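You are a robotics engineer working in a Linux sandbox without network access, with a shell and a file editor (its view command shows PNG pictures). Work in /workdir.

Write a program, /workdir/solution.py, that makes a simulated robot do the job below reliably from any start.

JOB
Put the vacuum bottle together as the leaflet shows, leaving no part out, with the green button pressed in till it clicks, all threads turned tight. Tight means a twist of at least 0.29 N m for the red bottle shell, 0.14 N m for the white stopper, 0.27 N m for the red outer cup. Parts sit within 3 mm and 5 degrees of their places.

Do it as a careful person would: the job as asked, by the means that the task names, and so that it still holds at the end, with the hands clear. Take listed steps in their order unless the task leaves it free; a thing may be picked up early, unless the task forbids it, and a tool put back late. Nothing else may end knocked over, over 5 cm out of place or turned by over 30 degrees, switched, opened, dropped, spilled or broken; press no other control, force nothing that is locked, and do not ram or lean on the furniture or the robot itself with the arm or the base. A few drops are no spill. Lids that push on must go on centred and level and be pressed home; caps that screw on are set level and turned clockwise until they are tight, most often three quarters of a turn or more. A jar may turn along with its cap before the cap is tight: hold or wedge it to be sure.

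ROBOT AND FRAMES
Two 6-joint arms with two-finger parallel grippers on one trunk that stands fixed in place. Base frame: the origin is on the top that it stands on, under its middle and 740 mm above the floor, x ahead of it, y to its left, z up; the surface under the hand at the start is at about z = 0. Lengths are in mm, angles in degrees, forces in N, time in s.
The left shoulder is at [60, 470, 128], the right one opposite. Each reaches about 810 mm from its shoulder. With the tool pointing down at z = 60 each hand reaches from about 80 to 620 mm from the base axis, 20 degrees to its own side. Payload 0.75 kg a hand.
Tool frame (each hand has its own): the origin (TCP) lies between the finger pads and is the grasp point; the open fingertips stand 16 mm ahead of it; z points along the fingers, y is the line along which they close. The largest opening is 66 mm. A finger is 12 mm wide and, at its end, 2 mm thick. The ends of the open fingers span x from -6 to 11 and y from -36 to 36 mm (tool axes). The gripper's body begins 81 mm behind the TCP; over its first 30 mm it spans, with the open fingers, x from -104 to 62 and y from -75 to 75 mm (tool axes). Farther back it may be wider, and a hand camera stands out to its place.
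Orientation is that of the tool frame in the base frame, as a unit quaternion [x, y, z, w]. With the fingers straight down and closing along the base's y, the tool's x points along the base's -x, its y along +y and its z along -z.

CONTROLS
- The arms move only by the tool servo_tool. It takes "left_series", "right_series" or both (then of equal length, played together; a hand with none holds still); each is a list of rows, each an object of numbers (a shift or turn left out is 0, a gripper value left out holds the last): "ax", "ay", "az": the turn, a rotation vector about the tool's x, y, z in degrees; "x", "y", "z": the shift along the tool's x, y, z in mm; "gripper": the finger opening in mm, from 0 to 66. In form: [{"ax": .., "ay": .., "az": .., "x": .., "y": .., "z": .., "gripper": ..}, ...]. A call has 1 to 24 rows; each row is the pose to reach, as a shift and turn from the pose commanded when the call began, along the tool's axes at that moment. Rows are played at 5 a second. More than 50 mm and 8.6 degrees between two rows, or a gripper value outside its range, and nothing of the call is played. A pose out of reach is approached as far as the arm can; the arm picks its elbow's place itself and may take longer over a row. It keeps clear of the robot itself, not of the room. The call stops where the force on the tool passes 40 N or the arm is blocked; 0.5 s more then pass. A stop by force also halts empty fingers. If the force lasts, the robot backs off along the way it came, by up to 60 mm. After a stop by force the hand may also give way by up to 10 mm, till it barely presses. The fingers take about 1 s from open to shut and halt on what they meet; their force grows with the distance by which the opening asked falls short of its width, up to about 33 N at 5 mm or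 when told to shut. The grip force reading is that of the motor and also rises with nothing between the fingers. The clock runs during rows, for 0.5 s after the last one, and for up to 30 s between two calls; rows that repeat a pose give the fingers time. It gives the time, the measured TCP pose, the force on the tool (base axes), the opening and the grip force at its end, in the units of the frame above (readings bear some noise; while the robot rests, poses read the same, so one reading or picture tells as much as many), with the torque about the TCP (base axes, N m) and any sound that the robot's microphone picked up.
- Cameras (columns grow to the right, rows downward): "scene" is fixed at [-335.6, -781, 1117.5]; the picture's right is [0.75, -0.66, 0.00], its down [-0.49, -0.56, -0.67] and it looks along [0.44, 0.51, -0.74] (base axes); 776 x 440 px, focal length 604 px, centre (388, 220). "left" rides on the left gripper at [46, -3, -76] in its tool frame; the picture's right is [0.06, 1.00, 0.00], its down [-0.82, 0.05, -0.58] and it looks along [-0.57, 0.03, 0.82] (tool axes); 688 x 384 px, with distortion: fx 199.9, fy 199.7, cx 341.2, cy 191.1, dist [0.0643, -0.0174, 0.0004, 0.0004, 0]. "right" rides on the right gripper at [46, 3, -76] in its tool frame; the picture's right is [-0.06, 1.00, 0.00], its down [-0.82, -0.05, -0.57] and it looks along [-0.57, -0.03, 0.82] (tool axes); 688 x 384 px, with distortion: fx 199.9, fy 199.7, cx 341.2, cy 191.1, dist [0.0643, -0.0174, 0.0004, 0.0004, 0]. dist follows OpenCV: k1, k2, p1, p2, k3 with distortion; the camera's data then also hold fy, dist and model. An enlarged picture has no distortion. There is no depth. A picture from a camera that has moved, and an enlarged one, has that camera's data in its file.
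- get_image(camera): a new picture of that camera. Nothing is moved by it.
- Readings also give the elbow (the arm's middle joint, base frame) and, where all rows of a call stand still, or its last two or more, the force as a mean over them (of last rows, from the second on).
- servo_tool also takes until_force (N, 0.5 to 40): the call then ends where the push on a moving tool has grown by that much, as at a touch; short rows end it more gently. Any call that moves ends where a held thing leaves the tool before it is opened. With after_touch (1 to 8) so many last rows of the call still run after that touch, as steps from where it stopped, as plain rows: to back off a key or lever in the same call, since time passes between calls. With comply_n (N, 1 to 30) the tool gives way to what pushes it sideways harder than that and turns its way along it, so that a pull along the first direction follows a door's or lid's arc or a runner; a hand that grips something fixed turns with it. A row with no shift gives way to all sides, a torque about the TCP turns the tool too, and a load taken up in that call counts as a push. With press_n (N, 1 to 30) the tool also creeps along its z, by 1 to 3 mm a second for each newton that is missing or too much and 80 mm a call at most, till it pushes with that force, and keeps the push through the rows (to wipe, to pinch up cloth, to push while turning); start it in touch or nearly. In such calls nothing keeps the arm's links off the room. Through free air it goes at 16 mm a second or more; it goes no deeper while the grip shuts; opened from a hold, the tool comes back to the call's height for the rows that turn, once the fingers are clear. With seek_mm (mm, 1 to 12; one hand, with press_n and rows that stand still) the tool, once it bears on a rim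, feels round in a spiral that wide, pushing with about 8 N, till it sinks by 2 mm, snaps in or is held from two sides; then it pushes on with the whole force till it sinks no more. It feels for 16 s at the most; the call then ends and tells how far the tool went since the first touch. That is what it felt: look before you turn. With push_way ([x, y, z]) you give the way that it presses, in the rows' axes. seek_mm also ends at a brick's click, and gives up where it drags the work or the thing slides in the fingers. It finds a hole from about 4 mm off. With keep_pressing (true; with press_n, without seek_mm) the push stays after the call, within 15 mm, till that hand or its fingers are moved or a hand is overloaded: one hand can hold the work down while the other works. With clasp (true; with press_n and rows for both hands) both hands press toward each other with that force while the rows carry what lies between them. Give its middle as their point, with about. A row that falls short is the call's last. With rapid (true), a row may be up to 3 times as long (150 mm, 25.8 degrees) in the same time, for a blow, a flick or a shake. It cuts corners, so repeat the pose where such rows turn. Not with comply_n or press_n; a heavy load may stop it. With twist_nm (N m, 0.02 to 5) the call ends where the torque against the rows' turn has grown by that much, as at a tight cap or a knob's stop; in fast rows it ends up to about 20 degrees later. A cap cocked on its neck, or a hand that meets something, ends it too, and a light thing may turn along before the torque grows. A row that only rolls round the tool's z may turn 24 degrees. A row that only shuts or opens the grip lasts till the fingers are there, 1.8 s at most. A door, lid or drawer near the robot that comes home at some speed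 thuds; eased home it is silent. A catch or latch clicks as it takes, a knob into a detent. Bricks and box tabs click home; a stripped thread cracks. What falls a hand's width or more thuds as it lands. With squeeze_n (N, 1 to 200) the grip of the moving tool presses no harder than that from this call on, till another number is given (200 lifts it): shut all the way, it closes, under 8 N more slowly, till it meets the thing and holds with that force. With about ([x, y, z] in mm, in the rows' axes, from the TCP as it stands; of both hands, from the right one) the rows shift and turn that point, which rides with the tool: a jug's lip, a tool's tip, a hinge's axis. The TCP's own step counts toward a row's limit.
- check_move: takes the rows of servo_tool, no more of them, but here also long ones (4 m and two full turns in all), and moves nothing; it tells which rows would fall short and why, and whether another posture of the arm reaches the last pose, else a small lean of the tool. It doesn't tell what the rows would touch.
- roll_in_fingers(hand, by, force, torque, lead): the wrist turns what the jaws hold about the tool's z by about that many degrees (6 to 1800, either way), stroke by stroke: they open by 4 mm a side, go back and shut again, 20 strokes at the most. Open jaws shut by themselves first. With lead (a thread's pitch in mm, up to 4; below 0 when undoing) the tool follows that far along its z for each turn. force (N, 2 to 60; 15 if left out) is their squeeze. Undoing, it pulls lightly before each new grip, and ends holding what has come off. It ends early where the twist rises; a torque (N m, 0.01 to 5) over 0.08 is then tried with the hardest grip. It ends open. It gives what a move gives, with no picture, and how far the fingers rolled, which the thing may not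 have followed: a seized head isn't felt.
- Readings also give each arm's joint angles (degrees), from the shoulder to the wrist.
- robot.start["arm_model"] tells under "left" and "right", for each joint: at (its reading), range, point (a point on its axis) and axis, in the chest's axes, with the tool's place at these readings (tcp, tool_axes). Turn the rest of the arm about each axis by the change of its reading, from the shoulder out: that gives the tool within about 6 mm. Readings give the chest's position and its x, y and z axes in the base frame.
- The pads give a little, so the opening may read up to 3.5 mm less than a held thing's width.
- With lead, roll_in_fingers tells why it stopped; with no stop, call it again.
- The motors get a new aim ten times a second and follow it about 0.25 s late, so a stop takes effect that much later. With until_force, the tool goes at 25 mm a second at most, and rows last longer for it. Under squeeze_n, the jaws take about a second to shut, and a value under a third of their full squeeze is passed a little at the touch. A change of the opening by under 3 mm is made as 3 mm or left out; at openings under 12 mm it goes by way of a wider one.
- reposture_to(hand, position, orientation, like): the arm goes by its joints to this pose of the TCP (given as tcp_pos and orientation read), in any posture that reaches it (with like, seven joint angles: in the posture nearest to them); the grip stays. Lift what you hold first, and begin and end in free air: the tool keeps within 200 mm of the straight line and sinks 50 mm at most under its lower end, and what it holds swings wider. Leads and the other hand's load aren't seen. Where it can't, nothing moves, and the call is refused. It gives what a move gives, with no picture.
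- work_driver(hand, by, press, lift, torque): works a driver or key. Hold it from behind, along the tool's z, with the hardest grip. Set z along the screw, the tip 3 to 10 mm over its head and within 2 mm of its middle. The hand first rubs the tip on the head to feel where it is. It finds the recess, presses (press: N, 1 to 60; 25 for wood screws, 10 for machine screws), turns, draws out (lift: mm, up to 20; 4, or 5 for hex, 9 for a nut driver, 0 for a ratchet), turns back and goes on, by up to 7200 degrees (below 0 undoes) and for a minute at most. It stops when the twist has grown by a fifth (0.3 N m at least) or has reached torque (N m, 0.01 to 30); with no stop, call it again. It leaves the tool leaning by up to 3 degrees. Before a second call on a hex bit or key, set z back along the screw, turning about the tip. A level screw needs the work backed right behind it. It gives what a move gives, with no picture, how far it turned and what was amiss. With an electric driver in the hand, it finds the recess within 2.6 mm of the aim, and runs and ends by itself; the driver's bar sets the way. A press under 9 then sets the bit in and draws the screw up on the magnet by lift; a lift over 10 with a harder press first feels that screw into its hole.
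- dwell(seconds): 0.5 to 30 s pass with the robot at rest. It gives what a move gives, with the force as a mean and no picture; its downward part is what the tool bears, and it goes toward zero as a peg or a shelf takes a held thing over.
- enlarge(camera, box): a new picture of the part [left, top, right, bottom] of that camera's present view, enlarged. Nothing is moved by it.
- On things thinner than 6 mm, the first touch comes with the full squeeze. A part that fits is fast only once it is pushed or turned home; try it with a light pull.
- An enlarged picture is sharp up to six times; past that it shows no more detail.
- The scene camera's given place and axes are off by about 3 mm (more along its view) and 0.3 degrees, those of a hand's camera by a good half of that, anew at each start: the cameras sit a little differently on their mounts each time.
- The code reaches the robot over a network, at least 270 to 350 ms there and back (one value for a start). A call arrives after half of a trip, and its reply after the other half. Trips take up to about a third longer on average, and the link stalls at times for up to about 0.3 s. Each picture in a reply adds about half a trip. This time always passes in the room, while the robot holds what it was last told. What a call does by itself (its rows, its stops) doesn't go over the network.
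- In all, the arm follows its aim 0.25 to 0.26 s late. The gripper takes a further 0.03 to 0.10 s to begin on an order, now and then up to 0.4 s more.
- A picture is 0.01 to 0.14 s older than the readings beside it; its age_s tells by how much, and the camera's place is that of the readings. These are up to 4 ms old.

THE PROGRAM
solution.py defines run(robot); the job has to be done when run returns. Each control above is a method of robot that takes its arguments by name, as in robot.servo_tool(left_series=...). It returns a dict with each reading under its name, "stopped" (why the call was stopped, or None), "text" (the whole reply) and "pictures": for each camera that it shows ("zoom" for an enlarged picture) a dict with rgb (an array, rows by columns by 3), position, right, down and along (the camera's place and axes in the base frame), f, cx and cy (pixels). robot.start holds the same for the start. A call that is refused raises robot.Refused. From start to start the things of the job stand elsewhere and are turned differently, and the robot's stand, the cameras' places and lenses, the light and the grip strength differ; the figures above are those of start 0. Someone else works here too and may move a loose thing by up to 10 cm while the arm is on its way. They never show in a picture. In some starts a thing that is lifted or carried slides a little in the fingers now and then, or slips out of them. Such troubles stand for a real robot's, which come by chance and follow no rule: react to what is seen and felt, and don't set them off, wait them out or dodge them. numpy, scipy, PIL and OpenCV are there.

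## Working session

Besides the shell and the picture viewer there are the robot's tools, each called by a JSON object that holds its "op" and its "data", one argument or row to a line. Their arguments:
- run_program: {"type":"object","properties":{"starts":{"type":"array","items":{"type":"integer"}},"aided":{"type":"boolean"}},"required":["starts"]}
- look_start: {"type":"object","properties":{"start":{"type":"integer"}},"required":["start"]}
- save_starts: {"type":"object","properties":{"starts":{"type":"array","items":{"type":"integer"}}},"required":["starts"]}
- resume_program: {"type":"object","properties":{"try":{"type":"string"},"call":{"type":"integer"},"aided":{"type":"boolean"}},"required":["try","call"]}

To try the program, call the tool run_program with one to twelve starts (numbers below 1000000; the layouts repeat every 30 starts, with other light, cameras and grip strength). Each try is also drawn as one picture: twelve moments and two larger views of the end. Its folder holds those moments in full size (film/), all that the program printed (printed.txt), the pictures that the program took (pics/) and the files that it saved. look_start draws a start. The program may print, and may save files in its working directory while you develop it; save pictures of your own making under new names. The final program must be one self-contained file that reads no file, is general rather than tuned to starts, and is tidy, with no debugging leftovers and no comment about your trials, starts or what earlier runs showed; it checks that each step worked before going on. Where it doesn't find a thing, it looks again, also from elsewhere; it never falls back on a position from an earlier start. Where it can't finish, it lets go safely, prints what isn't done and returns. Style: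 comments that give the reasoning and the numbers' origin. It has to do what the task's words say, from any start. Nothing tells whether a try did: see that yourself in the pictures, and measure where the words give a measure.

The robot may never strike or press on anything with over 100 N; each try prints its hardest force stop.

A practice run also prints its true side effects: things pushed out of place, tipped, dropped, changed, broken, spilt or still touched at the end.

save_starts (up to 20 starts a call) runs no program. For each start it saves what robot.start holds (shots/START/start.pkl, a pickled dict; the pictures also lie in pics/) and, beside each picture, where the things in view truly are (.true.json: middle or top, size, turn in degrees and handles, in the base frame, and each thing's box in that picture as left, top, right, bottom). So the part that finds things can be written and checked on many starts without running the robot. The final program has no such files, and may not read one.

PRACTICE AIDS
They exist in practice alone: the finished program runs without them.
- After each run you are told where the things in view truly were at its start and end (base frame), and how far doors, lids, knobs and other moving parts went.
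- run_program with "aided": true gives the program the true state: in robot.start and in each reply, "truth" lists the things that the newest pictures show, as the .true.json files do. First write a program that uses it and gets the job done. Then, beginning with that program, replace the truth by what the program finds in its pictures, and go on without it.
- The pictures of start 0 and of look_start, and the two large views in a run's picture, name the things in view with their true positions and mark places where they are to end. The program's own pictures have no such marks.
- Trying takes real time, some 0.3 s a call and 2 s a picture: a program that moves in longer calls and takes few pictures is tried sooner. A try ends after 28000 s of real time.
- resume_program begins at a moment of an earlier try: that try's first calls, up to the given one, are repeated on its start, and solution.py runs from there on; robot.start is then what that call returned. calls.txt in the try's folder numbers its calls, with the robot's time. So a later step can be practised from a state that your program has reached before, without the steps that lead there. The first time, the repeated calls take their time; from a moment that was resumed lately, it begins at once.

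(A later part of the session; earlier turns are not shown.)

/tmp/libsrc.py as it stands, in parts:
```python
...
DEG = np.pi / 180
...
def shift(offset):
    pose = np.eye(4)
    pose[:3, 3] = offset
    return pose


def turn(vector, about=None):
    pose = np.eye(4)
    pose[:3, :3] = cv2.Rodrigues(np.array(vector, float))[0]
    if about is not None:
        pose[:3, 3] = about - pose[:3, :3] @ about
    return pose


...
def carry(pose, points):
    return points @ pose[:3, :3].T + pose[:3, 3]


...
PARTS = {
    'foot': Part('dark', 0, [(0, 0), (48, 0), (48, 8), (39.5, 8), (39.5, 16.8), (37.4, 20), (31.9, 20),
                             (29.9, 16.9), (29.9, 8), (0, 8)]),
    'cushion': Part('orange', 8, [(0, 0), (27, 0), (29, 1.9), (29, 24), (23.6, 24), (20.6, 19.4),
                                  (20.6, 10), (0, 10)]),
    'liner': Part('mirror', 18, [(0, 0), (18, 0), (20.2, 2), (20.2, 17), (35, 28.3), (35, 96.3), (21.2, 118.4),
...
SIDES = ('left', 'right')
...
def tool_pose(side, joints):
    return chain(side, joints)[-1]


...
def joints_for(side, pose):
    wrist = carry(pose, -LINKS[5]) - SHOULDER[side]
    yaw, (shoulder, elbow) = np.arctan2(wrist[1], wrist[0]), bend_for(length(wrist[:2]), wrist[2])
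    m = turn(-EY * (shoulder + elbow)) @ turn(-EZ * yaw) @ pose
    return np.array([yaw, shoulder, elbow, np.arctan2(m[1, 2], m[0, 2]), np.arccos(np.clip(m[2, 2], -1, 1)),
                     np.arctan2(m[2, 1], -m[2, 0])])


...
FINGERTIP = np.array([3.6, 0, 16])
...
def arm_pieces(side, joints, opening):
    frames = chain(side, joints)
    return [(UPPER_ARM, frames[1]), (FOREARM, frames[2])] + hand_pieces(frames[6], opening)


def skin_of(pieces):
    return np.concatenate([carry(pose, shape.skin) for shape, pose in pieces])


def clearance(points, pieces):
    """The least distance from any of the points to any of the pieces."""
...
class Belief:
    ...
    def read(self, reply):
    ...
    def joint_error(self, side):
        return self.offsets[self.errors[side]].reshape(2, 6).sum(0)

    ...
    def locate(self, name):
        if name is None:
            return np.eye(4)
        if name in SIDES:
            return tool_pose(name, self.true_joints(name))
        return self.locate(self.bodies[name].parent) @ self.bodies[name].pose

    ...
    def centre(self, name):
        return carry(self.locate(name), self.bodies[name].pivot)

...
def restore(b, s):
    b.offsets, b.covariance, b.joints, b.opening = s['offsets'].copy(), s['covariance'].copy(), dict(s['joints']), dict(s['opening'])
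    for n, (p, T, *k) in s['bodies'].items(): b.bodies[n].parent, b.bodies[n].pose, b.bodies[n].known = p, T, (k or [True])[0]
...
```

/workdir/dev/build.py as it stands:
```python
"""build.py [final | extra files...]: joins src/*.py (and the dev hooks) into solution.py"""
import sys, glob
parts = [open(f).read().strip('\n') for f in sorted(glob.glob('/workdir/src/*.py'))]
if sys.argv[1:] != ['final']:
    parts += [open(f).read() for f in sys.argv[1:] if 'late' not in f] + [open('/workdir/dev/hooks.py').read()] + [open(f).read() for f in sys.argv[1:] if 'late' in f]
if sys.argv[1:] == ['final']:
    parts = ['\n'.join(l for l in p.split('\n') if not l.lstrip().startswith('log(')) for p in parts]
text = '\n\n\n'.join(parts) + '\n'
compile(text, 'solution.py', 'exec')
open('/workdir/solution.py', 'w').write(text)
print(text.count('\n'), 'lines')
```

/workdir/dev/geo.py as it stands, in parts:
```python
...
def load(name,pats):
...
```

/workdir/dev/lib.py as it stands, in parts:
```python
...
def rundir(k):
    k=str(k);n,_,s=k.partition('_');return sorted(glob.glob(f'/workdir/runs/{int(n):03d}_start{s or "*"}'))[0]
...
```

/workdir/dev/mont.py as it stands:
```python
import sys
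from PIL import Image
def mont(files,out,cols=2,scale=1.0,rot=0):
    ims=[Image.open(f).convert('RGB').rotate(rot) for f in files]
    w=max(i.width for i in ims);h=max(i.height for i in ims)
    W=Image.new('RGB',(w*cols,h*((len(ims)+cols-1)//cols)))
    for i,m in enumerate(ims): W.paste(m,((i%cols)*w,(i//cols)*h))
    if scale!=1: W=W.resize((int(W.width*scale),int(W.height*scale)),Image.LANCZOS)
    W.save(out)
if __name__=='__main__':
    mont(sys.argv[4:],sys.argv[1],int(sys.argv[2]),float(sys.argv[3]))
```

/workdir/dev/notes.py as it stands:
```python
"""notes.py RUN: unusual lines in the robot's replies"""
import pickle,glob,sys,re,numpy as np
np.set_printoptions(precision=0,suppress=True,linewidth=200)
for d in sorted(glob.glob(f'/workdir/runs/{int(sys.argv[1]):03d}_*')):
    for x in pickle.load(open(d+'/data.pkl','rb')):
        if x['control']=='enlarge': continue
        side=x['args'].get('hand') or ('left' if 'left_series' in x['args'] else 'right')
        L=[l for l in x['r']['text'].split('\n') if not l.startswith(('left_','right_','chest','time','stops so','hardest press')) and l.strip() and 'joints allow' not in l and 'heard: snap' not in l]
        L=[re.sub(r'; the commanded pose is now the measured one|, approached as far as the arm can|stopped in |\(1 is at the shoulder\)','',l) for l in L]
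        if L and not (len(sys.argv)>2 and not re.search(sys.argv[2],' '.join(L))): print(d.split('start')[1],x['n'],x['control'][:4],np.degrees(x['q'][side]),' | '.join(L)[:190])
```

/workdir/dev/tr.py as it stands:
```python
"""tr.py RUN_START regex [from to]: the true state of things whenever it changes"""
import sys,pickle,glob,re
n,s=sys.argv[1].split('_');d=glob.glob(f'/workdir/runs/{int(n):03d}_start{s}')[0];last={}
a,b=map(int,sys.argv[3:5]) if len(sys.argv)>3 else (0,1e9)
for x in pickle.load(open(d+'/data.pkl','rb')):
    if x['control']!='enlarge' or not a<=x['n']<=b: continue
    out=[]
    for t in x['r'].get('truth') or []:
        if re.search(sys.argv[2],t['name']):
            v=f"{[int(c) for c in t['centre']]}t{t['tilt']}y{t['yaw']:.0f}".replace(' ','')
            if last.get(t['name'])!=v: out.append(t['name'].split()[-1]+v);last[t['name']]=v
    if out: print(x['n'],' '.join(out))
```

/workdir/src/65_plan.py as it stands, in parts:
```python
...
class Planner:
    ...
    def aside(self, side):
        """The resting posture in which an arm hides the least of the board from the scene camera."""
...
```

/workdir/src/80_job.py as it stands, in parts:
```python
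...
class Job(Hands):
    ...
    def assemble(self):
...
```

{"op": "resume_program", "data": {
  "try": "030_start84",
  "call": 165,
  "aided": true
}}

```text
start 84: the program ran to its end; ended at 284 s after 0 calls; force stops 0; side effects: none; picture: runs/032_start84/film.png
truly, at the start (base frame, mm): orange cushion middle [197.0, 159.0, 20.0], turned -96.0 degrees; bottle liner middle [383.0, -101.0, 81.0], turned 32.0 degrees; white gasket middle [225.0, -378.0, 14.0], turned -87.0 degrees; grey bumper ring middle [345.0, -239.0, 23.0], turned -88.0 degrees; yellow carrying ring middle [511.0, 282.0, 12.0], turned -177.0 degrees; tea strainer middle [471.0, -181.0, 30.0], turned 94.0 degrees; cream inner cup middle [429.0, 29.0, 30.0], turned -114.0 degrees; red bottle shell middle [363.0, 139.0, 51.0], turned 178.0 degrees; white stopper middle [57.0, 274.0, 15.0], turned -108.0 degrees; green pouring button middle [288.0, -438.0, 15.0], turned -176.0 degrees; red outer cup middle [394.0, -395.0, 41.0], turned -63.0 degrees; bottle foot middle [308.0, 10.0, 18.0], turned -90.0 degrees; bottle work board middle [363.0, 10.0, 10.0], turned -90.0 degrees; leaflet middle [659.0, 1.0, 133.0], turned -89.0 degrees; yellow teacloth middle [307.0, -554.0, 26.0], its own corners [[310.0, -523.0, 1.0], [400.0, -596.0, 1.0], [336.0, -497.0, 1.0], [192.0, -566.0, 1.0]], 17% lying open
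truly, at the end (base frame, mm): orange cushion middle [307.0, 11.0, 28.0], turned -159.0 degrees; bottle liner middle [308.0, 11.0, 98.0], turned 42.0 degrees; white gasket middle [309.0, 15.0, 169.0], turned 27.0 degrees; grey bumper ring middle [345.0, -239.0, 23.0], turned -88.0 degrees; yellow carrying ring middle [511.0, 282.0, 12.0], turned -177.0 degrees; tea strainer middle [471.0, -181.0, 30.0], turned 94.0 degrees; cream inner cup middle [429.0, 29.0, 30.0], turned -114.0 degrees; red bottle shell middle [363.0, 139.0, 51.0], turned 178.0 degrees; white stopper middle [57.0, 274.0, 15.0], turned -108.0 degrees; red outer cup middle [394.0, -395.0, 41.0], turned -63.0 degrees; yellow teacloth middle [307.0, -554.0, 26.0], its own corners [[310.0, -523.0, 1.0], [400.0, -596.0, 1.0], [336.0, -497.0, 1.0], [192.0, -566.0, 1.0]], 17% lying open
         ^^^^^^^^^^^^^^^^^^^^^^^^^^^^^^^^^^^^^^^^^^^^^^^^^^^^^^^^^^^^^^^^^^^^^^^^^^^^^^^^^^^^^^^^^^^^^^^^^^^^^^^^^^^^^^^^^^^^^^^^^
AttributeError: Can't get local object 'experiment.<locals>.advance'
```

```bash
cd /workdir && cat > dev/late_x1.py <<'EOF'
STOP_AT = 'shell'
def experiment(job):
    if isinstance(job.handled, set): job.handled = dict.fromkeys(job.handled, 0); job.efforts = dict.fromkeys(PARTS, 0)
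    job.parking = {side: job.planner.aside(side) for side in SIDES}
    old = Job.advance
    def advance(self, name):
        if name == STOP_AT: raise KeyboardInterrupt
        return old(self, name)
    Job.advance = advance
    try: job.assemble()
    except KeyboardInterrupt: pass
    print(job.done)
EOF
python3 dev/build.py /tmp/late_resume.py dev/late_x1.py
```

```text
2431 lines
```

{"op": "resume_program", "data": {
  "try": "030_start84",
  "call": 165,
  "aided": true
}}

```text
start 84: the program ran to its end; ended at 656 s after 195 calls; force stops 0; side effects: tea flask gasket on the floor; tea flask shell on the floor; picture: runs/033_start84/film.png
truly, at the start (base frame, mm): orange cushion middle [197.0, 159.0, 20.0], turned -96.0 degrees; bottle liner middle [383.0, -101.0, 81.0], turned 32.0 degrees; white gasket middle [225.0, -378.0, 14.0], turned -87.0 degrees; grey bumper ring middle [345.0, -239.0, 23.0], turned -88.0 degrees; yellow carrying ring middle [511.0, 282.0, 12.0], turned -177.0 degrees; tea strainer middle [471.0, -181.0, 30.0], turned 94.0 degrees; cream inner cup middle [429.0, 29.0, 30.0], turned -114.0 degrees; red bottle shell middle [363.0, 139.0, 51.0], turned 178.0 degrees; white stopper middle [57.0, 274.0, 15.0], turned -108.0 degrees; green pouring button middle [288.0, -438.0, 15.0], turned -176.0 degrees; red outer cup middle [394.0, -395.0, 41.0], turned -63.0 degrees; bottle foot middle [308.0, 10.0, 18.0], turned -90.0 degrees; bottle work board middle [363.0, 10.0, 10.0], turned -90.0 degrees; leaflet middle [659.0, 1.0, 133.0], turned -89.0 degrees; yellow teacloth middle [307.0, -554.0, 26.0], its own corners [[310.0, -523.0, 1.0], [400.0, -596.0, 1.0], [336.0, -497.0, 1.0], [192.0, -566.0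, 1.0]], 17% lying open
truly, at the end (base frame, mm): orange cushion middle [306.0, 9.0, 28.0], turned -160.0 degrees; bottle liner middle [306.0, 9.0, 98.0], turned 10.0 degrees; grey bumper ring middle [345.0, -239.0, 23.0], turned -88.0 degrees; yellow carrying ring middle [511.0, 282.0, 12.0], turned -177.0 degrees; tea strainer middle [471.0, -181.0, 30.0], turned 94.0 degrees; cream inner cup middle [429.0, 29.0, 30.0], turned -114.0 degrees; red bottle shell middle [386.0, 661.0, -697.0], turned 87.0 degrees; white stopper middle [57.0, 274.0, 15.0], turned -108.0 degrees; green pouring button middle [288.0, -438.0, 15.0], turned -176.0 degrees; red outer cup middle [394.0, -395.0, 41.0], turned -63.0 degrees; yellow teacloth middle [307.0, -554.0, 26.0], its own corners [[310.0, -523.0, 1.0], [400.0, -596.0, 1.0], [336.0, -497.0, 1.0], [192.0, -566.0, 1.0]], 17% lying open
gasket: the fingers did not close on it
gasket: it is no longer where it was
gasket: the fingers did not close on it
gasket: it is no longer where it was
gasket: it lies otherwise than was thought
gasket: the fingers did not close on it
gasket: it was not found
gasket: it was not found
['foot', 'cushion', 'liner']
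```

```bash
cd /workdir && dev/S 33 | tail -50;  python3 dev/tr.py 33_84 gasket
```

```text
[276 531s] ORIENT right False [np.float64(0.68), np.float64(0.69), np.float64(0.69), np.float64(0.69), np.float64(0.69)]
[279 531s] ON STACK? gasket 0
[279 531s] LOOKOUT right 25 ['gasket', 'shell']
[282 537s] ON STACK? gasket 0
[282 537s] LOOKOUT right 75 ['gasket', 'shell']
[287 542s] ON STACK? gasket 0
[287 542s] LOOKOUT right -15 ['gasket', 'shell']
[289 549s] ORIENT right False [np.float64(0.66), np.float64(0.67), np.float64(0.67), np.float64(0.67), np.float64(0.67)]
[290 549s] ON STACK? gasket 0
[290 549s] LOOKOUT left -40 ['gasket', 'shell']
[294 556s] ON STACK? gasket 0
[294 556s] LOOKOUT left -10 ['gasket', 'shell']
[297 560s] ON STACK? gasket 0
[297 560s] LOOKOUT left -65 ['gasket', 'shell']
[302 565s] ON STACK? gasket 0
[302 565s] LOOKOUT left -35 ['gasket', 'shell']
[305 571s] ON STACK? gasket 0
[305 571s] LOOKOUT left -80 ['gasket', 'shell']
[310 576s] ON STACK? gasket 0
[310 576s] SETBACK gasket it was not found
[312 585s] STEP gasket 8 
[313 585s] ON STACK? gasket 0
[316 585s] LOOKOUT right 30 ['gasket', 'shell']
[318 593s] ORIENT right False [np.float64(0.74), np.float64(0.74), np.float64(0.74), np.float64(0.74), np.float64(0.74)]
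[319 593s] ON STACK? gasket 0
[319 593s] LOOKOUT right 0 ['gasket', 'shell']
[321 597s] ORIENT right False [np.float64(0.7), np.float64(0.69), np.float64(0.69), np.float64(0.69), np.float64(0.7)]
[322 597s] ON STACK? gasket 0
[322 597s] LOOKOUT right 60 ['gasket', 'shell']
[324 602s] ORIENT right False [np.float64(0.66), np.float64(0.67), np.float64(0.67), np.float64(0.67), np.float64(0.67)]
[327 602s] ON STACK? gasket 0
[327 602s] LOOKOUT right 25 ['gasket', 'shell']
[330 609s] ON STACK? gasket 0
[330 609s] LOOKOUT right 75 ['gasket', 'shell']
[335 613s] ON STACK? gasket 0
[335 613s] LOOKOUT right -15 ['gasket', 'shell']
[337 620s] ORIENT right False [np.float64(0.67), np.float64(0.67), np.float64(0.67), np.float64(0.67), np.float64(0.67)]
[338 620s] ON STACK? gasket 0
[338 620s] LOOKOUT left -40 ['gasket', 'shell']
[342 628s] ON STACK? gasket 0
[342 628s] LOOKOUT left -10 ['gasket', 'shell']
[345 631s] ON STACK? gasket 0
[345 631s] LOOKOUT left -65 ['gasket', 'shell']
[350 636s] ON STACK? gasket 0
[350 636s] LOOKOUT left -35 ['gasket', 'shell']
[353 642s] ON STACK? gasket 0
[353 642s] LOOKOUT left -80 ['gasket', 'shell']
[358 646s] ON STACK? gasket 0
[358 646s] SETBACK gasket it was not found
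[360 656s] END cpu 137.57
166 gasket[309,15,169]t33y27
176 gasket[308,3,170]t29y28
187 gasket[309,15,169]t33y24
211 gasket[304,9,170]t31y23
223 gasket[375,16,29]t90y116
255 gasket[377,10,20]t86y112
266 gasket[264,508,212]t67y89
270 gasket[470,557,21]t90y30
271 gasket[573,659,-582]t131y-170
273 gasket[559,665,-734]t0y-164
```

```bash
cd /workdir && dev/S 33 0 276 | grep -v ORIENT | head -60;  python3 dev/tr.py 33_84 shell;  python3 dev/notes.py 33
```

```text
[165 0s] STEP gasket 1 
[166 0s] ON STACK? gasket 0.89
[169 0s] ON SEAT? gasket 0.61 17.48 34.88
[169 0s] PLAN gasket 0.73 left
[182 309s] GRIP gasket 0.00 25.60
[182 309s] SETBACK gasket the fingers did not close on it
[186 319s] STEP gasket 2 
[186 319s] ON SEAT? gasket 2.17 13.77 29.64
[189 319s] ON SEAT? gasket 2.68 13.66 30.92
[189 319s] PLAN gasket 21.86 left
[189 319s] STOPOVER 20.95 ['8.556328088151895' 'left']
[195 363s] SETBACK gasket it is no longer where it was
[198 373s] STEP gasket 3 
[199 373s] ON STACK? gasket 1.12
[202 373s] ON SEAT? gasket 1.25 18.69 32.87
[202 373s] PLAN gasket 0.71 left
[217 400s] . servo l 8 tcp [326.6 7.1 184. ] lag [-0.13 -0.37 -0.32 -0.17 -0.18 0.2 ] F [-1.0, 0.0, 0.8] M [0.0, -0.03, 0.04] w 0.00 2.20 stopped in row 7 (left hand
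[217 400s] GRIP gasket 0.00 2.20
[217 400s] SETBACK gasket the fingers did not close on it
[222 414s] STEP gasket 4 
[222 414s] ON SEAT? gasket 3.05 13.90 30.17
[225 414s] ON SEAT? gasket 3.69 13.77 32.16
[225 414s] PLAN gasket 1.34 left
[230 424s] GONE gasket gasket 0.78 -0.39
[230 424s] SETBACK gasket it is no longer where it was
[232 431s] STEP gasket 5 
[233 431s] ON STACK? gasket 0
[234 431s] FOUND gasket scene camera 1.06 48.60
[237 431s] PLAN gasket 25.18 right
[237 431s] STOPOVER 16.75 ['14.387383871935635' 'right']
[241 468s] FOUND gasket right camera 1.05 191.00
[241 468s] SETBACK gasket it lies otherwise than was thought
[244 480s] STEP gasket 6 
[247 480s] PLAN gasket 15.20 left
[261 505s] GRIP gasket 0.00 26.40
[261 505s] SETBACK gasket the fingers did not close on it
[265 515s] STEP gasket 7 
[266 515s] GONE shell shell 0.86 -0.96
[266 515s] GONE gasket gasket 1.00 -0.96
[268 515s] LOOKOUT right 30 ['gasket', 'shell']
[271 522s] ON STACK? gasket 0
[271 522s] LOOKOUT right 0 ['gasket', 'shell']
[274 526s] ON STACK? gasket 0
[274 526s] LOOKOUT right 60 ['gasket', 'shell']
166 shell[363,139,51]t90y178
266 shell[378,451,51]t90y87
267 shell[382,518,43]t90y88
268 shell[387,670,-360]t103y87
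270 shell[386,661,-697]t90y87
84 217 serv [-46.  22.  79. -44.  67.  78.] row 7 (left hand): the held thing left the tool
84 221 serv [-42.  19.  78. -43.  73.  77.] heard: thud
84 269 serv [ 31. -20.  90.   0.  93.   2.] heard: thud, thud, thud
```

```bash
cd /workdir && V=1 dev/L 33 176 183 | sed 's/lag \[[^]]*\]//; s/  */ /g; s/M \[[^]]*\]//' | cut -c1-150; V=1 dev/L 33 247 266 | sed 's/lag \[[^]]*\]//; s/  */ /g; s/M \[[^]]*\]//' | cut -c1-150; ls runs/033_start84/v{17,18,21,25,26}*.jpg | xargs -n1 basename | tr '\n' ' '
```

```text
[176 298s] ORIENT left False [np.float64(0.41), np.float64(0.37), np.float64(0.36), np.float64(0.29), np.float64(0.35)]
[177 301s] . servo l 3 tcp [329.2 3. 185.9] F [-1.6, 3.9, 0.9]  w 20.20 0.50 
[178 302s] . servo l 2 tcp [329.7 2.7 185.8] F [-2.1, 1.8, 2.6]  w 20.20 0.00 
[179 304s] . servo l 2 tcp [328.9 3.1 185.6] F [0.8, 0.1, 3.0]  w 20.20 0.00 
[180 305s] . servo l 2 tcp [329.7 2.5 185.7] F [-0.7, 0.6, 2.5]  w 20.20 0.10 
[181 306s] . servo l 2 tcp [329.2 2.5 185.4] F [2.5, -0.8, 2.8]  w 20.20 0.10 
[182 309s] . servo l 8 tcp [328.4 3.3 186.4] F [2.6, -1.2, 4.5]  w 0.00 25.60 
[182 309s] GRIP gasket 0.00 25.60
[182 309s] SETBACK gasket the fingers did not close on it
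[183 310s] . servo l 2 tcp [329.2 2.6 186.3] F [3.1, -2.5, 2.7]  w 0.00 25.70 
[247 480s] PLAN gasket 15.20 left
[248 487s] . servo l 18 tcp [395.4 17.4 88.8] F [-3.4, 3.9, 0.4]  w 19.80 0.10 
[251 490s] . servo l 3 tcp [395.2 13.7 71.5] F [-0.5, 0.4, 0.9]  w 19.80 0.10 
[253 492s] . servo l 2 tcp [394.8 13.1 72.1] F [-1.2, -0.9, 0.0]  w 19.80 0.10 
[254 494s] . servo l 5 tcp [394.3 2.6 49.7] F [1.0, 0.7, 8.8]  w 19.50 0.00 
[255 494s] ORIENT left False [np.float64(0.4), np.float64(0.4), np.float64(0.33), np.float64(0.34), np.float64(0.26)]
[256 497s] . servo l 2 tcp [391. 1.1 48.6] F [-1.4, 2.8, 3.7]  w 19.80 0.30 
[257 498s] . servo l 2 tcp [391.9 1.2 48.4] F [-2.2, 3.3, 4.4]  w 19.80 0.10 
[258 500s] . servo l 2 tcp [392.8 2.3 48.1] F [3.0, -2.8, 4.0]  w 19.80 0.10 
[259 501s] . servo l 2 tcp [393.2 1.3 48.1] F [1.1, -0.3, 3.8]  w 19.80 0.10 
[260 502s] . servo l 2 tcp [392. 2.2 48. ] F [2.7, -2.6, 4.3]  w 19.80 0.10 
[261 505s] . servo l 8 tcp [395.8 0.9 56.7] F [4.0, -3.3, 7.7]  w 0.00 26.40 
[261 505s] GRIP gasket 0.00 26.40
[261 505s] SETBACK gasket the fingers did not close on it
[262 506s] . servo l 2 tcp [395.5 1.5 57.5] F [0.7, -1.1, 0.6]  w 0.00 26.70 
[263 508s] . servo l 6 tcp [395.5 0.8 58.6] F [0.1, 0.5, 2.1]  w 14.10 0.00 
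[264 510s] . servo l 5 tcp [399.3 16.5 99. ] F [2.0, -1.7, -1.9]  w 14.40 0.10 
[265 515s] . servo l 18 tcp [269. 450.7 237.9] F [2.0, -1.5, 1.3]  w 65.90 0.00 
[265 515s] STEP gasket 7 
[266 515s] GONE shell shell 0.86 -0.96
[266 515s] GONE gasket gasket 1.00 -0.96
v171.jpg v172.jpg v174.jpg v176.jpg v187.jpg v188.jpg v189.jpg v211.jpg v250.jpg v252.jpg v255.jpg v266.jpg v267.jpg v268.jpg 
```

```bash
cd /workdir && python3 dev/mont.py /tmp/a.png 3 0.62 runs/033_start84/v{172,174,176,250,252,255}.jpg
```

```text
(no output)
```

View /tmp/a.png

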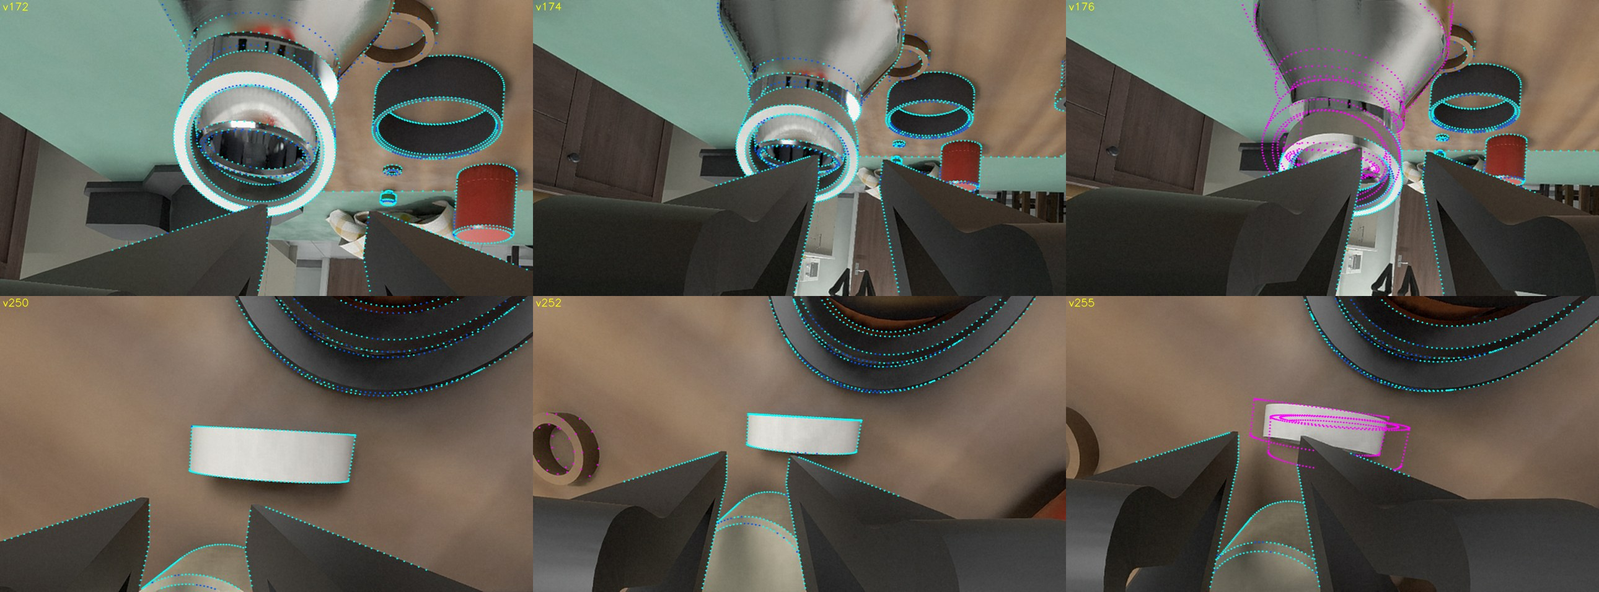

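```bash
cd /workdir && cat > dev/cl1.py <<'EOF'
exec(open('/workdir/dev/lib.py').read())
s=pickle.load(open(rundir(33)+'/s255.pkl','rb'));b=Belief(pickle.load(open('/workdir/shots/0/start.pkl','rb')));restore(b,s['state'])
D=pickle.load(open(rundir(33)+'/data.pkl','rb'))
print(b.centre('shell'),b.locate('shell')[:3,2])
prev=None
for x in D:
    if 246<x['n']<266 and x['control']=='servo_tool' and 'left_series' in x['args']:
        q=x['q']['left']+b.joint_error('left');arm=arm_pieces('left',q,x['r']['left_width'])
        print(x['n'],q/DEG,[round(clearance(skin_of([p]),[(PARTS['shell'],b.locate('shell'))])) for p in arm], [(t['name'],t['centre']) for t in x['r'].get('truth',[]) if 'shell' in t['name']])
for x in D:
    if 232<x['n']<268 and x['control']=='enlarge': print(x['n'],[np.round(t['centre']).tolist() for t in x['r'].get('truth',[]) if 'shell' in t['name']],end=' ')
EOF
python3 dev/cl1.py
```

```text
[365.52 135.39  51.02] [-1.    0.05  0.01]
248 [-46.87  38.01  62.24 -19.9   70.88 -65.39] [70, 70, 38, 42, 70] [('red bottle shell', [363.0, 139.0, 51.0])]
251 [-47.26  39.6   62.41 -19.89  69.44 -65.39] [70, 70, 25, 35, 70] [('red bottle shell', [363.0, 139.0, 51.0])]
253 [-47.22  39.69  62.29 -20.18  69.53 -65.39] [70, 70, 25, 36, 70] [('red bottle shell', [363.0, 139.0, 51.0])]
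254 [-47.96  41.95  62.74 -20.8   65.81 -65.39] [70, 70, 8, 34, 70] [('red bottle shell', [363.0, 139.0, 51.0])]
256 [-48.18  42.19  62.53 -21.2   66.28 -64.89] [70, 70, 9, 36, 70] [('red bottle shell', [363.0, 139.0, 51.0])]
257 [-48.17  42.21  62.5  -21.    66.15 -64.89] [70, 70, 8, 36, 70] [('red bottle shell', [363.0, 139.0, 51.0])]
258 [-48.15  42.17  62.56 -20.59  66.12 -64.89] [70, 70, 8, 34, 70] [('red bottle shell', [363.0, 139.0, 51.0])]
259 [-48.17  42.21  62.53 -20.7   65.87 -64.89] [70, 70, 8, 35, 70] [('red bottle shell', [363.0, 139.0, 51.0])]
260 [-48.18  42.18  62.58 -20.7   66.23 -64.89] [70, 70, 8, 34, 70] [('red bottle shell', [363.0, 139.0, 51.0])]
261 [-47.92  41.39  62.54 -20.98  65.69 -65.19] [70, 70, 14, 46, 70] [('red bottle shell', [363.0, 139.0, 51.0])]
262 [-47.94  41.4   62.3  -20.78  66.14 -65.19] [70, 70, 14, 46, 70] [('red bottle shell', [363.0, 139.0, 51.0])]
263 [-47.9   41.36  62.25 -21.08  66.11 -65.19] [70, 70, 15, 41, 70] [('red bottle shell', [363.0, 139.0, 51.0])]
264 [-46.53  37.57  61.12 -20.29  71.48 -65.39] [70, 70, 48, 52, 70] [('red bottle shell', [363.0, 139.0, 51.0])]
265 [ -5.26 -34.79 119.82  -0.11  85.36  -0.49] [70, 70, 70, 70, 70] [('red bottle shell', [377.0, 439.0, 51.0])]
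233 [[363.0, 139.0, 51.0]] 234 [[363.0, 139.0, 51.0]] 235 [[363.0, 139.0, 51.0]] 236 [[363.0, 139.0, 51.0]] 237 [[363.0, 139.0, 51.0]] 240 [[363.0, 139.0, 51.0]] 241 [[363.0, 139.0, 51.0]] 245 [[363.0, 139.0, 51.0]] 246 [[363.0, 139.0, 51.0]] 247 [[363.0, 139.0, 51.0]] 249 [[363.0, 139.0, 51.0]] 250 [[363.0, 139.0, 51.0]] 252 [[363.0, 139.0, 51.0]] 255 [[363.0, 139.0, 51.0]] 266 [[378.0, 451.0, 51.0]] 267 [[382.0, 518.0, 43.0]] 
```

```bash
cd /workdir && cat >> dev/cl1.py <<'EOF'
print()
i=[k for k,x in enumerate(D) if x['n']==265][0];x=D[i];p=[y for y in D[:i] if y['control']!='enlarge'][-1]
T0=tool_pose('left',p['aim']['left'])
for r in x['args']['left_series'][:12]:
    T=T0@shift([r['x'],r['y'],r['z']])@turn(np.array([r['ax'],r['ay'],r['az']])*DEG)
    q=joints_for('left',T)+b.joint_error('left');arm=arm_pieces('left',q,66)
    print(q/DEG,carry(tool_pose('left',q),FINGERTIP),[round(clearance(skin_of([p]),[(PARTS['shell'],b.locate('shell'))])) for p in arm])
EOF
python3 dev/cl1.py | tail -12
```

```text
[-43.93  31.31  64.66 -19.07  72.41 -61.39] [406.01  39.01 122.69] [70, 70, 70, 42, 70]
[-41.48  27.11  68.13 -17.88  73.2  -57.54] [413.61  68.58 139.62] [70, 70, 70, 40, 70]
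[-39.04  22.91  71.6  -16.7   74.   -53.69] [418.61  98.71 155.29] [70, 70, 70, 50, 70]
[-36.59  18.71  75.06 -15.51  74.79 -49.84] [421.02 129.12 169.64] [70, 70, 70, 68, 70]
[-34.15  14.52  78.53 -14.32  75.58 -46.  ] [420.88 159.57 182.62] [70, 70, 70, 70, 70]
[-31.7   10.33  81.99 -13.13  76.38 -42.15] [418.26 189.79 194.19] [70, 70, 70, 70, 70]
[-29.25   6.15  85.46 -11.95  77.17 -38.3 ] [413.26 219.56 204.3 ] [70, 70, 70, 70, 70]
[-26.81   1.96  88.93 -10.76  77.96 -34.45] [405.99 248.65 212.93] [70, 70, 70, 70, 70]
[-24.36  -2.22  92.39  -9.57  78.76 -30.6 ] [396.59 276.85 220.06] [70, 70, 70, 70, 70]
[-21.92  -6.4   95.86  -8.38  79.55 -26.76] [385.23 303.98 225.66] [70, 70, 70, 70, 70]
[-19.47 -10.58  99.32  -7.19  80.34 -22.91] [372.08 329.85 229.73] [70, 70, 70, 70, 70]
[-17.03 -14.76 102.79  -6.    81.14 -19.06] [357.32 354.34 232.27] [70, 70, 70, 70, 70]
```

```bash
cd /workdir && python3 - <<'EOF'
import pickle
D=pickle.load(open('runs/033_start84/data.pkl','rb'))
for x in D:
    if 252<x['n']<268: print(x['n'],x['control'][:5],round(x['r'].get('time',0),1),[(t['name'][:9],t['centre'],t['tilt']) for t in x['r'].get('truth',[]) if 'shell' in t['name'] or 'gasket' in t['name']])
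EOF
ls runs/033_start84/pics | sed -n '1,400p' | tr '\n' ' ' | cut -c1-600; python3 dev/mont.py /tmp/a.png 2 0.8 runs/033_start84/v{255,266}.jpg
```

```text
253 servo 492.4 [('white gas', [375.0, 16.0, 29.0], 90), ('red bottl', [363.0, 139.0, 51.0], 90)]
254 servo 494.4 [('white gas', [376.0, 11.0, 21.0], 86), ('red bottl', [363.0, 139.0, 51.0], 90)]
255 enlar 0 [('white gas', [377.0, 10.0, 20.0], 86), ('red bottl', [363.0, 139.0, 51.0], 90)]
256 servo 497.1 [('white gas', [375.0, 10.0, 20.0], 79), ('red bottl', [363.0, 139.0, 51.0], 90)]
257 servo 498.3 [('white gas', [375.0, 10.0, 20.0], 81), ('red bottl', [363.0, 139.0, 51.0], 90)]
258 servo 499.5 [('white gas', [376.0, 11.0, 19.0], 84), ('red bottl', [363.0, 139.0, 51.0], 90)]
259 servo 500.8 [('white gas', [376.0, 10.0, 20.0], 84), ('red bottl', [363.0, 139.0, 51.0], 90)]
260 servo 502.1 [('white gas', [375.0, 11.0, 19.0], 83), ('red bottl', [363.0, 139.0, 51.0], 90)]
261 servo 504.9 [('white gas', [377.0, 8.0, 29.0], 89), ('red bottl', [363.0, 139.0, 51.0], 90)]
262 servo 506.1 [('white gas', [376.0, 11.0, 31.0], 90), ('red bottl', [363.0, 139.0, 51.0], 90)]
263 servo 508.3 [('white gas', [373.0, 16.0, 29.0], 89), ('red bottl', [363.0, 139.0, 51.0], 90)]
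264 servo 510.2 [('white gas', [377.0, 33.0, 70.0], 89), ('red bottl', [363.0, 139.0, 51.0], 90)]
265 servo 514.8 [('white gas', [264.0, 508.0, 212.0], 67), ('red bottl', [377.0, 439.0, 51.0], 90)]
266 enlar 0 [('white gas', [264.0, 508.0, 212.0], 67), ('red bottl', [378.0, 451.0, 51.0], 90)]
267 enlar 0 [('white gas', [264.0, 508.0, 212.0], 67), ('red bottl', [382.0, 518.0, 43.0], 90)]
199_zoom.json 199_zoom.png 200_zoom.json 200_zoom.png 201_zoom.json 201_zoom.png 202_zoom.json 202_zoom.png 203_zoom.json 203_zoom.png 205_zoom.json 205_zoom.png 206_zoom.json 206_zoom.png 208_zoom.json 208_zoom.png 210_zoom.json 210_zoom.png 223_zoom.json 223_zoom.png 224_zoom.json 224_zoom.png 225_zoom.json 225_zoom.png 229_zoom.json 229_zoom.png 230_zoom.json 230_zoom.png 232_zoom.json 232_zoom.png 236_zoom.json 236_zoom.png 237_zoom.json 237_zoom.png 239_zoom.json 239_zoom.png 240_zoom.json 240_zoom.png 242_zoom.json 242_zoom.png 243_zoom.json 243_zoom.png 245_zoom.json 245_zoom.png 249_zo
```

```bash
cd /workdir && cat dev/plan0.py; cat dev/lay.py | head -40
```

```text
# offline: which grasps/stopovers the planner picks in each layout
import sys; sys.path.insert(0,'/workdir/dev')
from col import *
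class R: pass
def full(k):
    T=truth_of(k)
    for d in glob.glob(f'/workdir/runs/028_start{k+30}'):
        for x in pickle.load(open(d+'/data.pkl','rb')):
            for t in x['r'].get('truth') or []: T[t['name']]=t
    return T
Dev.f=open('/dev/null','w')
for k in map(int,sys.argv[1:]):
    r=R();r.start=pickle.load(open(f'/workdir/shots/{k}/start.pkl','rb'));job=Job(r);b=job.belief;Dev.truth=full(k);job.handled=set()
    c=Dev.truth['bottle work board']['centre'];b.put('board',shift([c[0],c[1],0]),spread(.3,.02))
    for n in PARTS:
        if TRUE_NAMES[n] in Dev.truth: b.put(n,true_pose(n),spread(.5,.1))
    b.put('foot',shift([308,c[1],8]),spread(.5,.1))
    for s in SIDES: b.joints[s]=job.planner.aside(s)
    out=[];t0=time.process_time()
    for n in list(PARTS)[1:]:
        txt=n[:4]+':'
        for _ in range(3):
            if not b.knows(n): txt+='?';break
            got={}
            job.pick=lambda name,side,grasp,rise:got.update(side=side,grasp=grasp)
            try: direct=job.fetch(n)
            except Setback as e: txt+='FAIL';break
            side,grasp=got['side'],got['grasp'];lean=angle_between(-grasp[:3,2],EZ)/DEG;txt+=f'{side[0]}{lean:.0f}'
            if direct:
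                cost=job.planner.cheapest(n,job.planner.stations(n,GRIPS[n].opening,b.locate(n),40),job.seat_stations(n))[0]
                if cost>8: txt+=f'({cost:.0f})'
                break
            cost,place,way=job.best_stopover(n,lambda place:job.planner.best_station(side,n,grasp,GRIPS[n].width+6,place,40))
            if way is None: txt+='NOPLACE';break
            b.put(n,place,spread(.5,.1));txt+='>' if place[2,2]>.9 else '>L'
        out.append(txt);b.put(n,shift(EZ*PARTS[n].seat)@turn(-EZ*np.pi/2),spread(.5,.1),'foot');job.done.append(n)
    print(k,f'y{c[1]:.0f}',' '.join(out),f'{time.process_time()-t0:.0f}s',flush=True)
import json,sys
for s in map(int,sys.argv[1:]):
    T={}
    for c in('scene','left','right'):
        j=json.load(open(f'/workdir/shots/{s%30}/pics/000_{c}.true.json'))
        for t in (j if isinstance(j,list) else j.get('things',j)): T[t['name']]=t
    print(s,' '.join(f"{n.split()[-1] if 'ring' not in n.split()[-1] and 'cup' not in n else n.split()[1]}({t['centre'][0]:.0f},{t['centre'][1]:.0f},{t['centre'][2]:.0f}"+(f" t{t['tilt']} y{t['yaw']:.0f}" if t['tilt'] or 'carry' in n else '')+")" for n,t in T.items() if n not in('leaflet','yellow teacloth','bottle work board')))
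```

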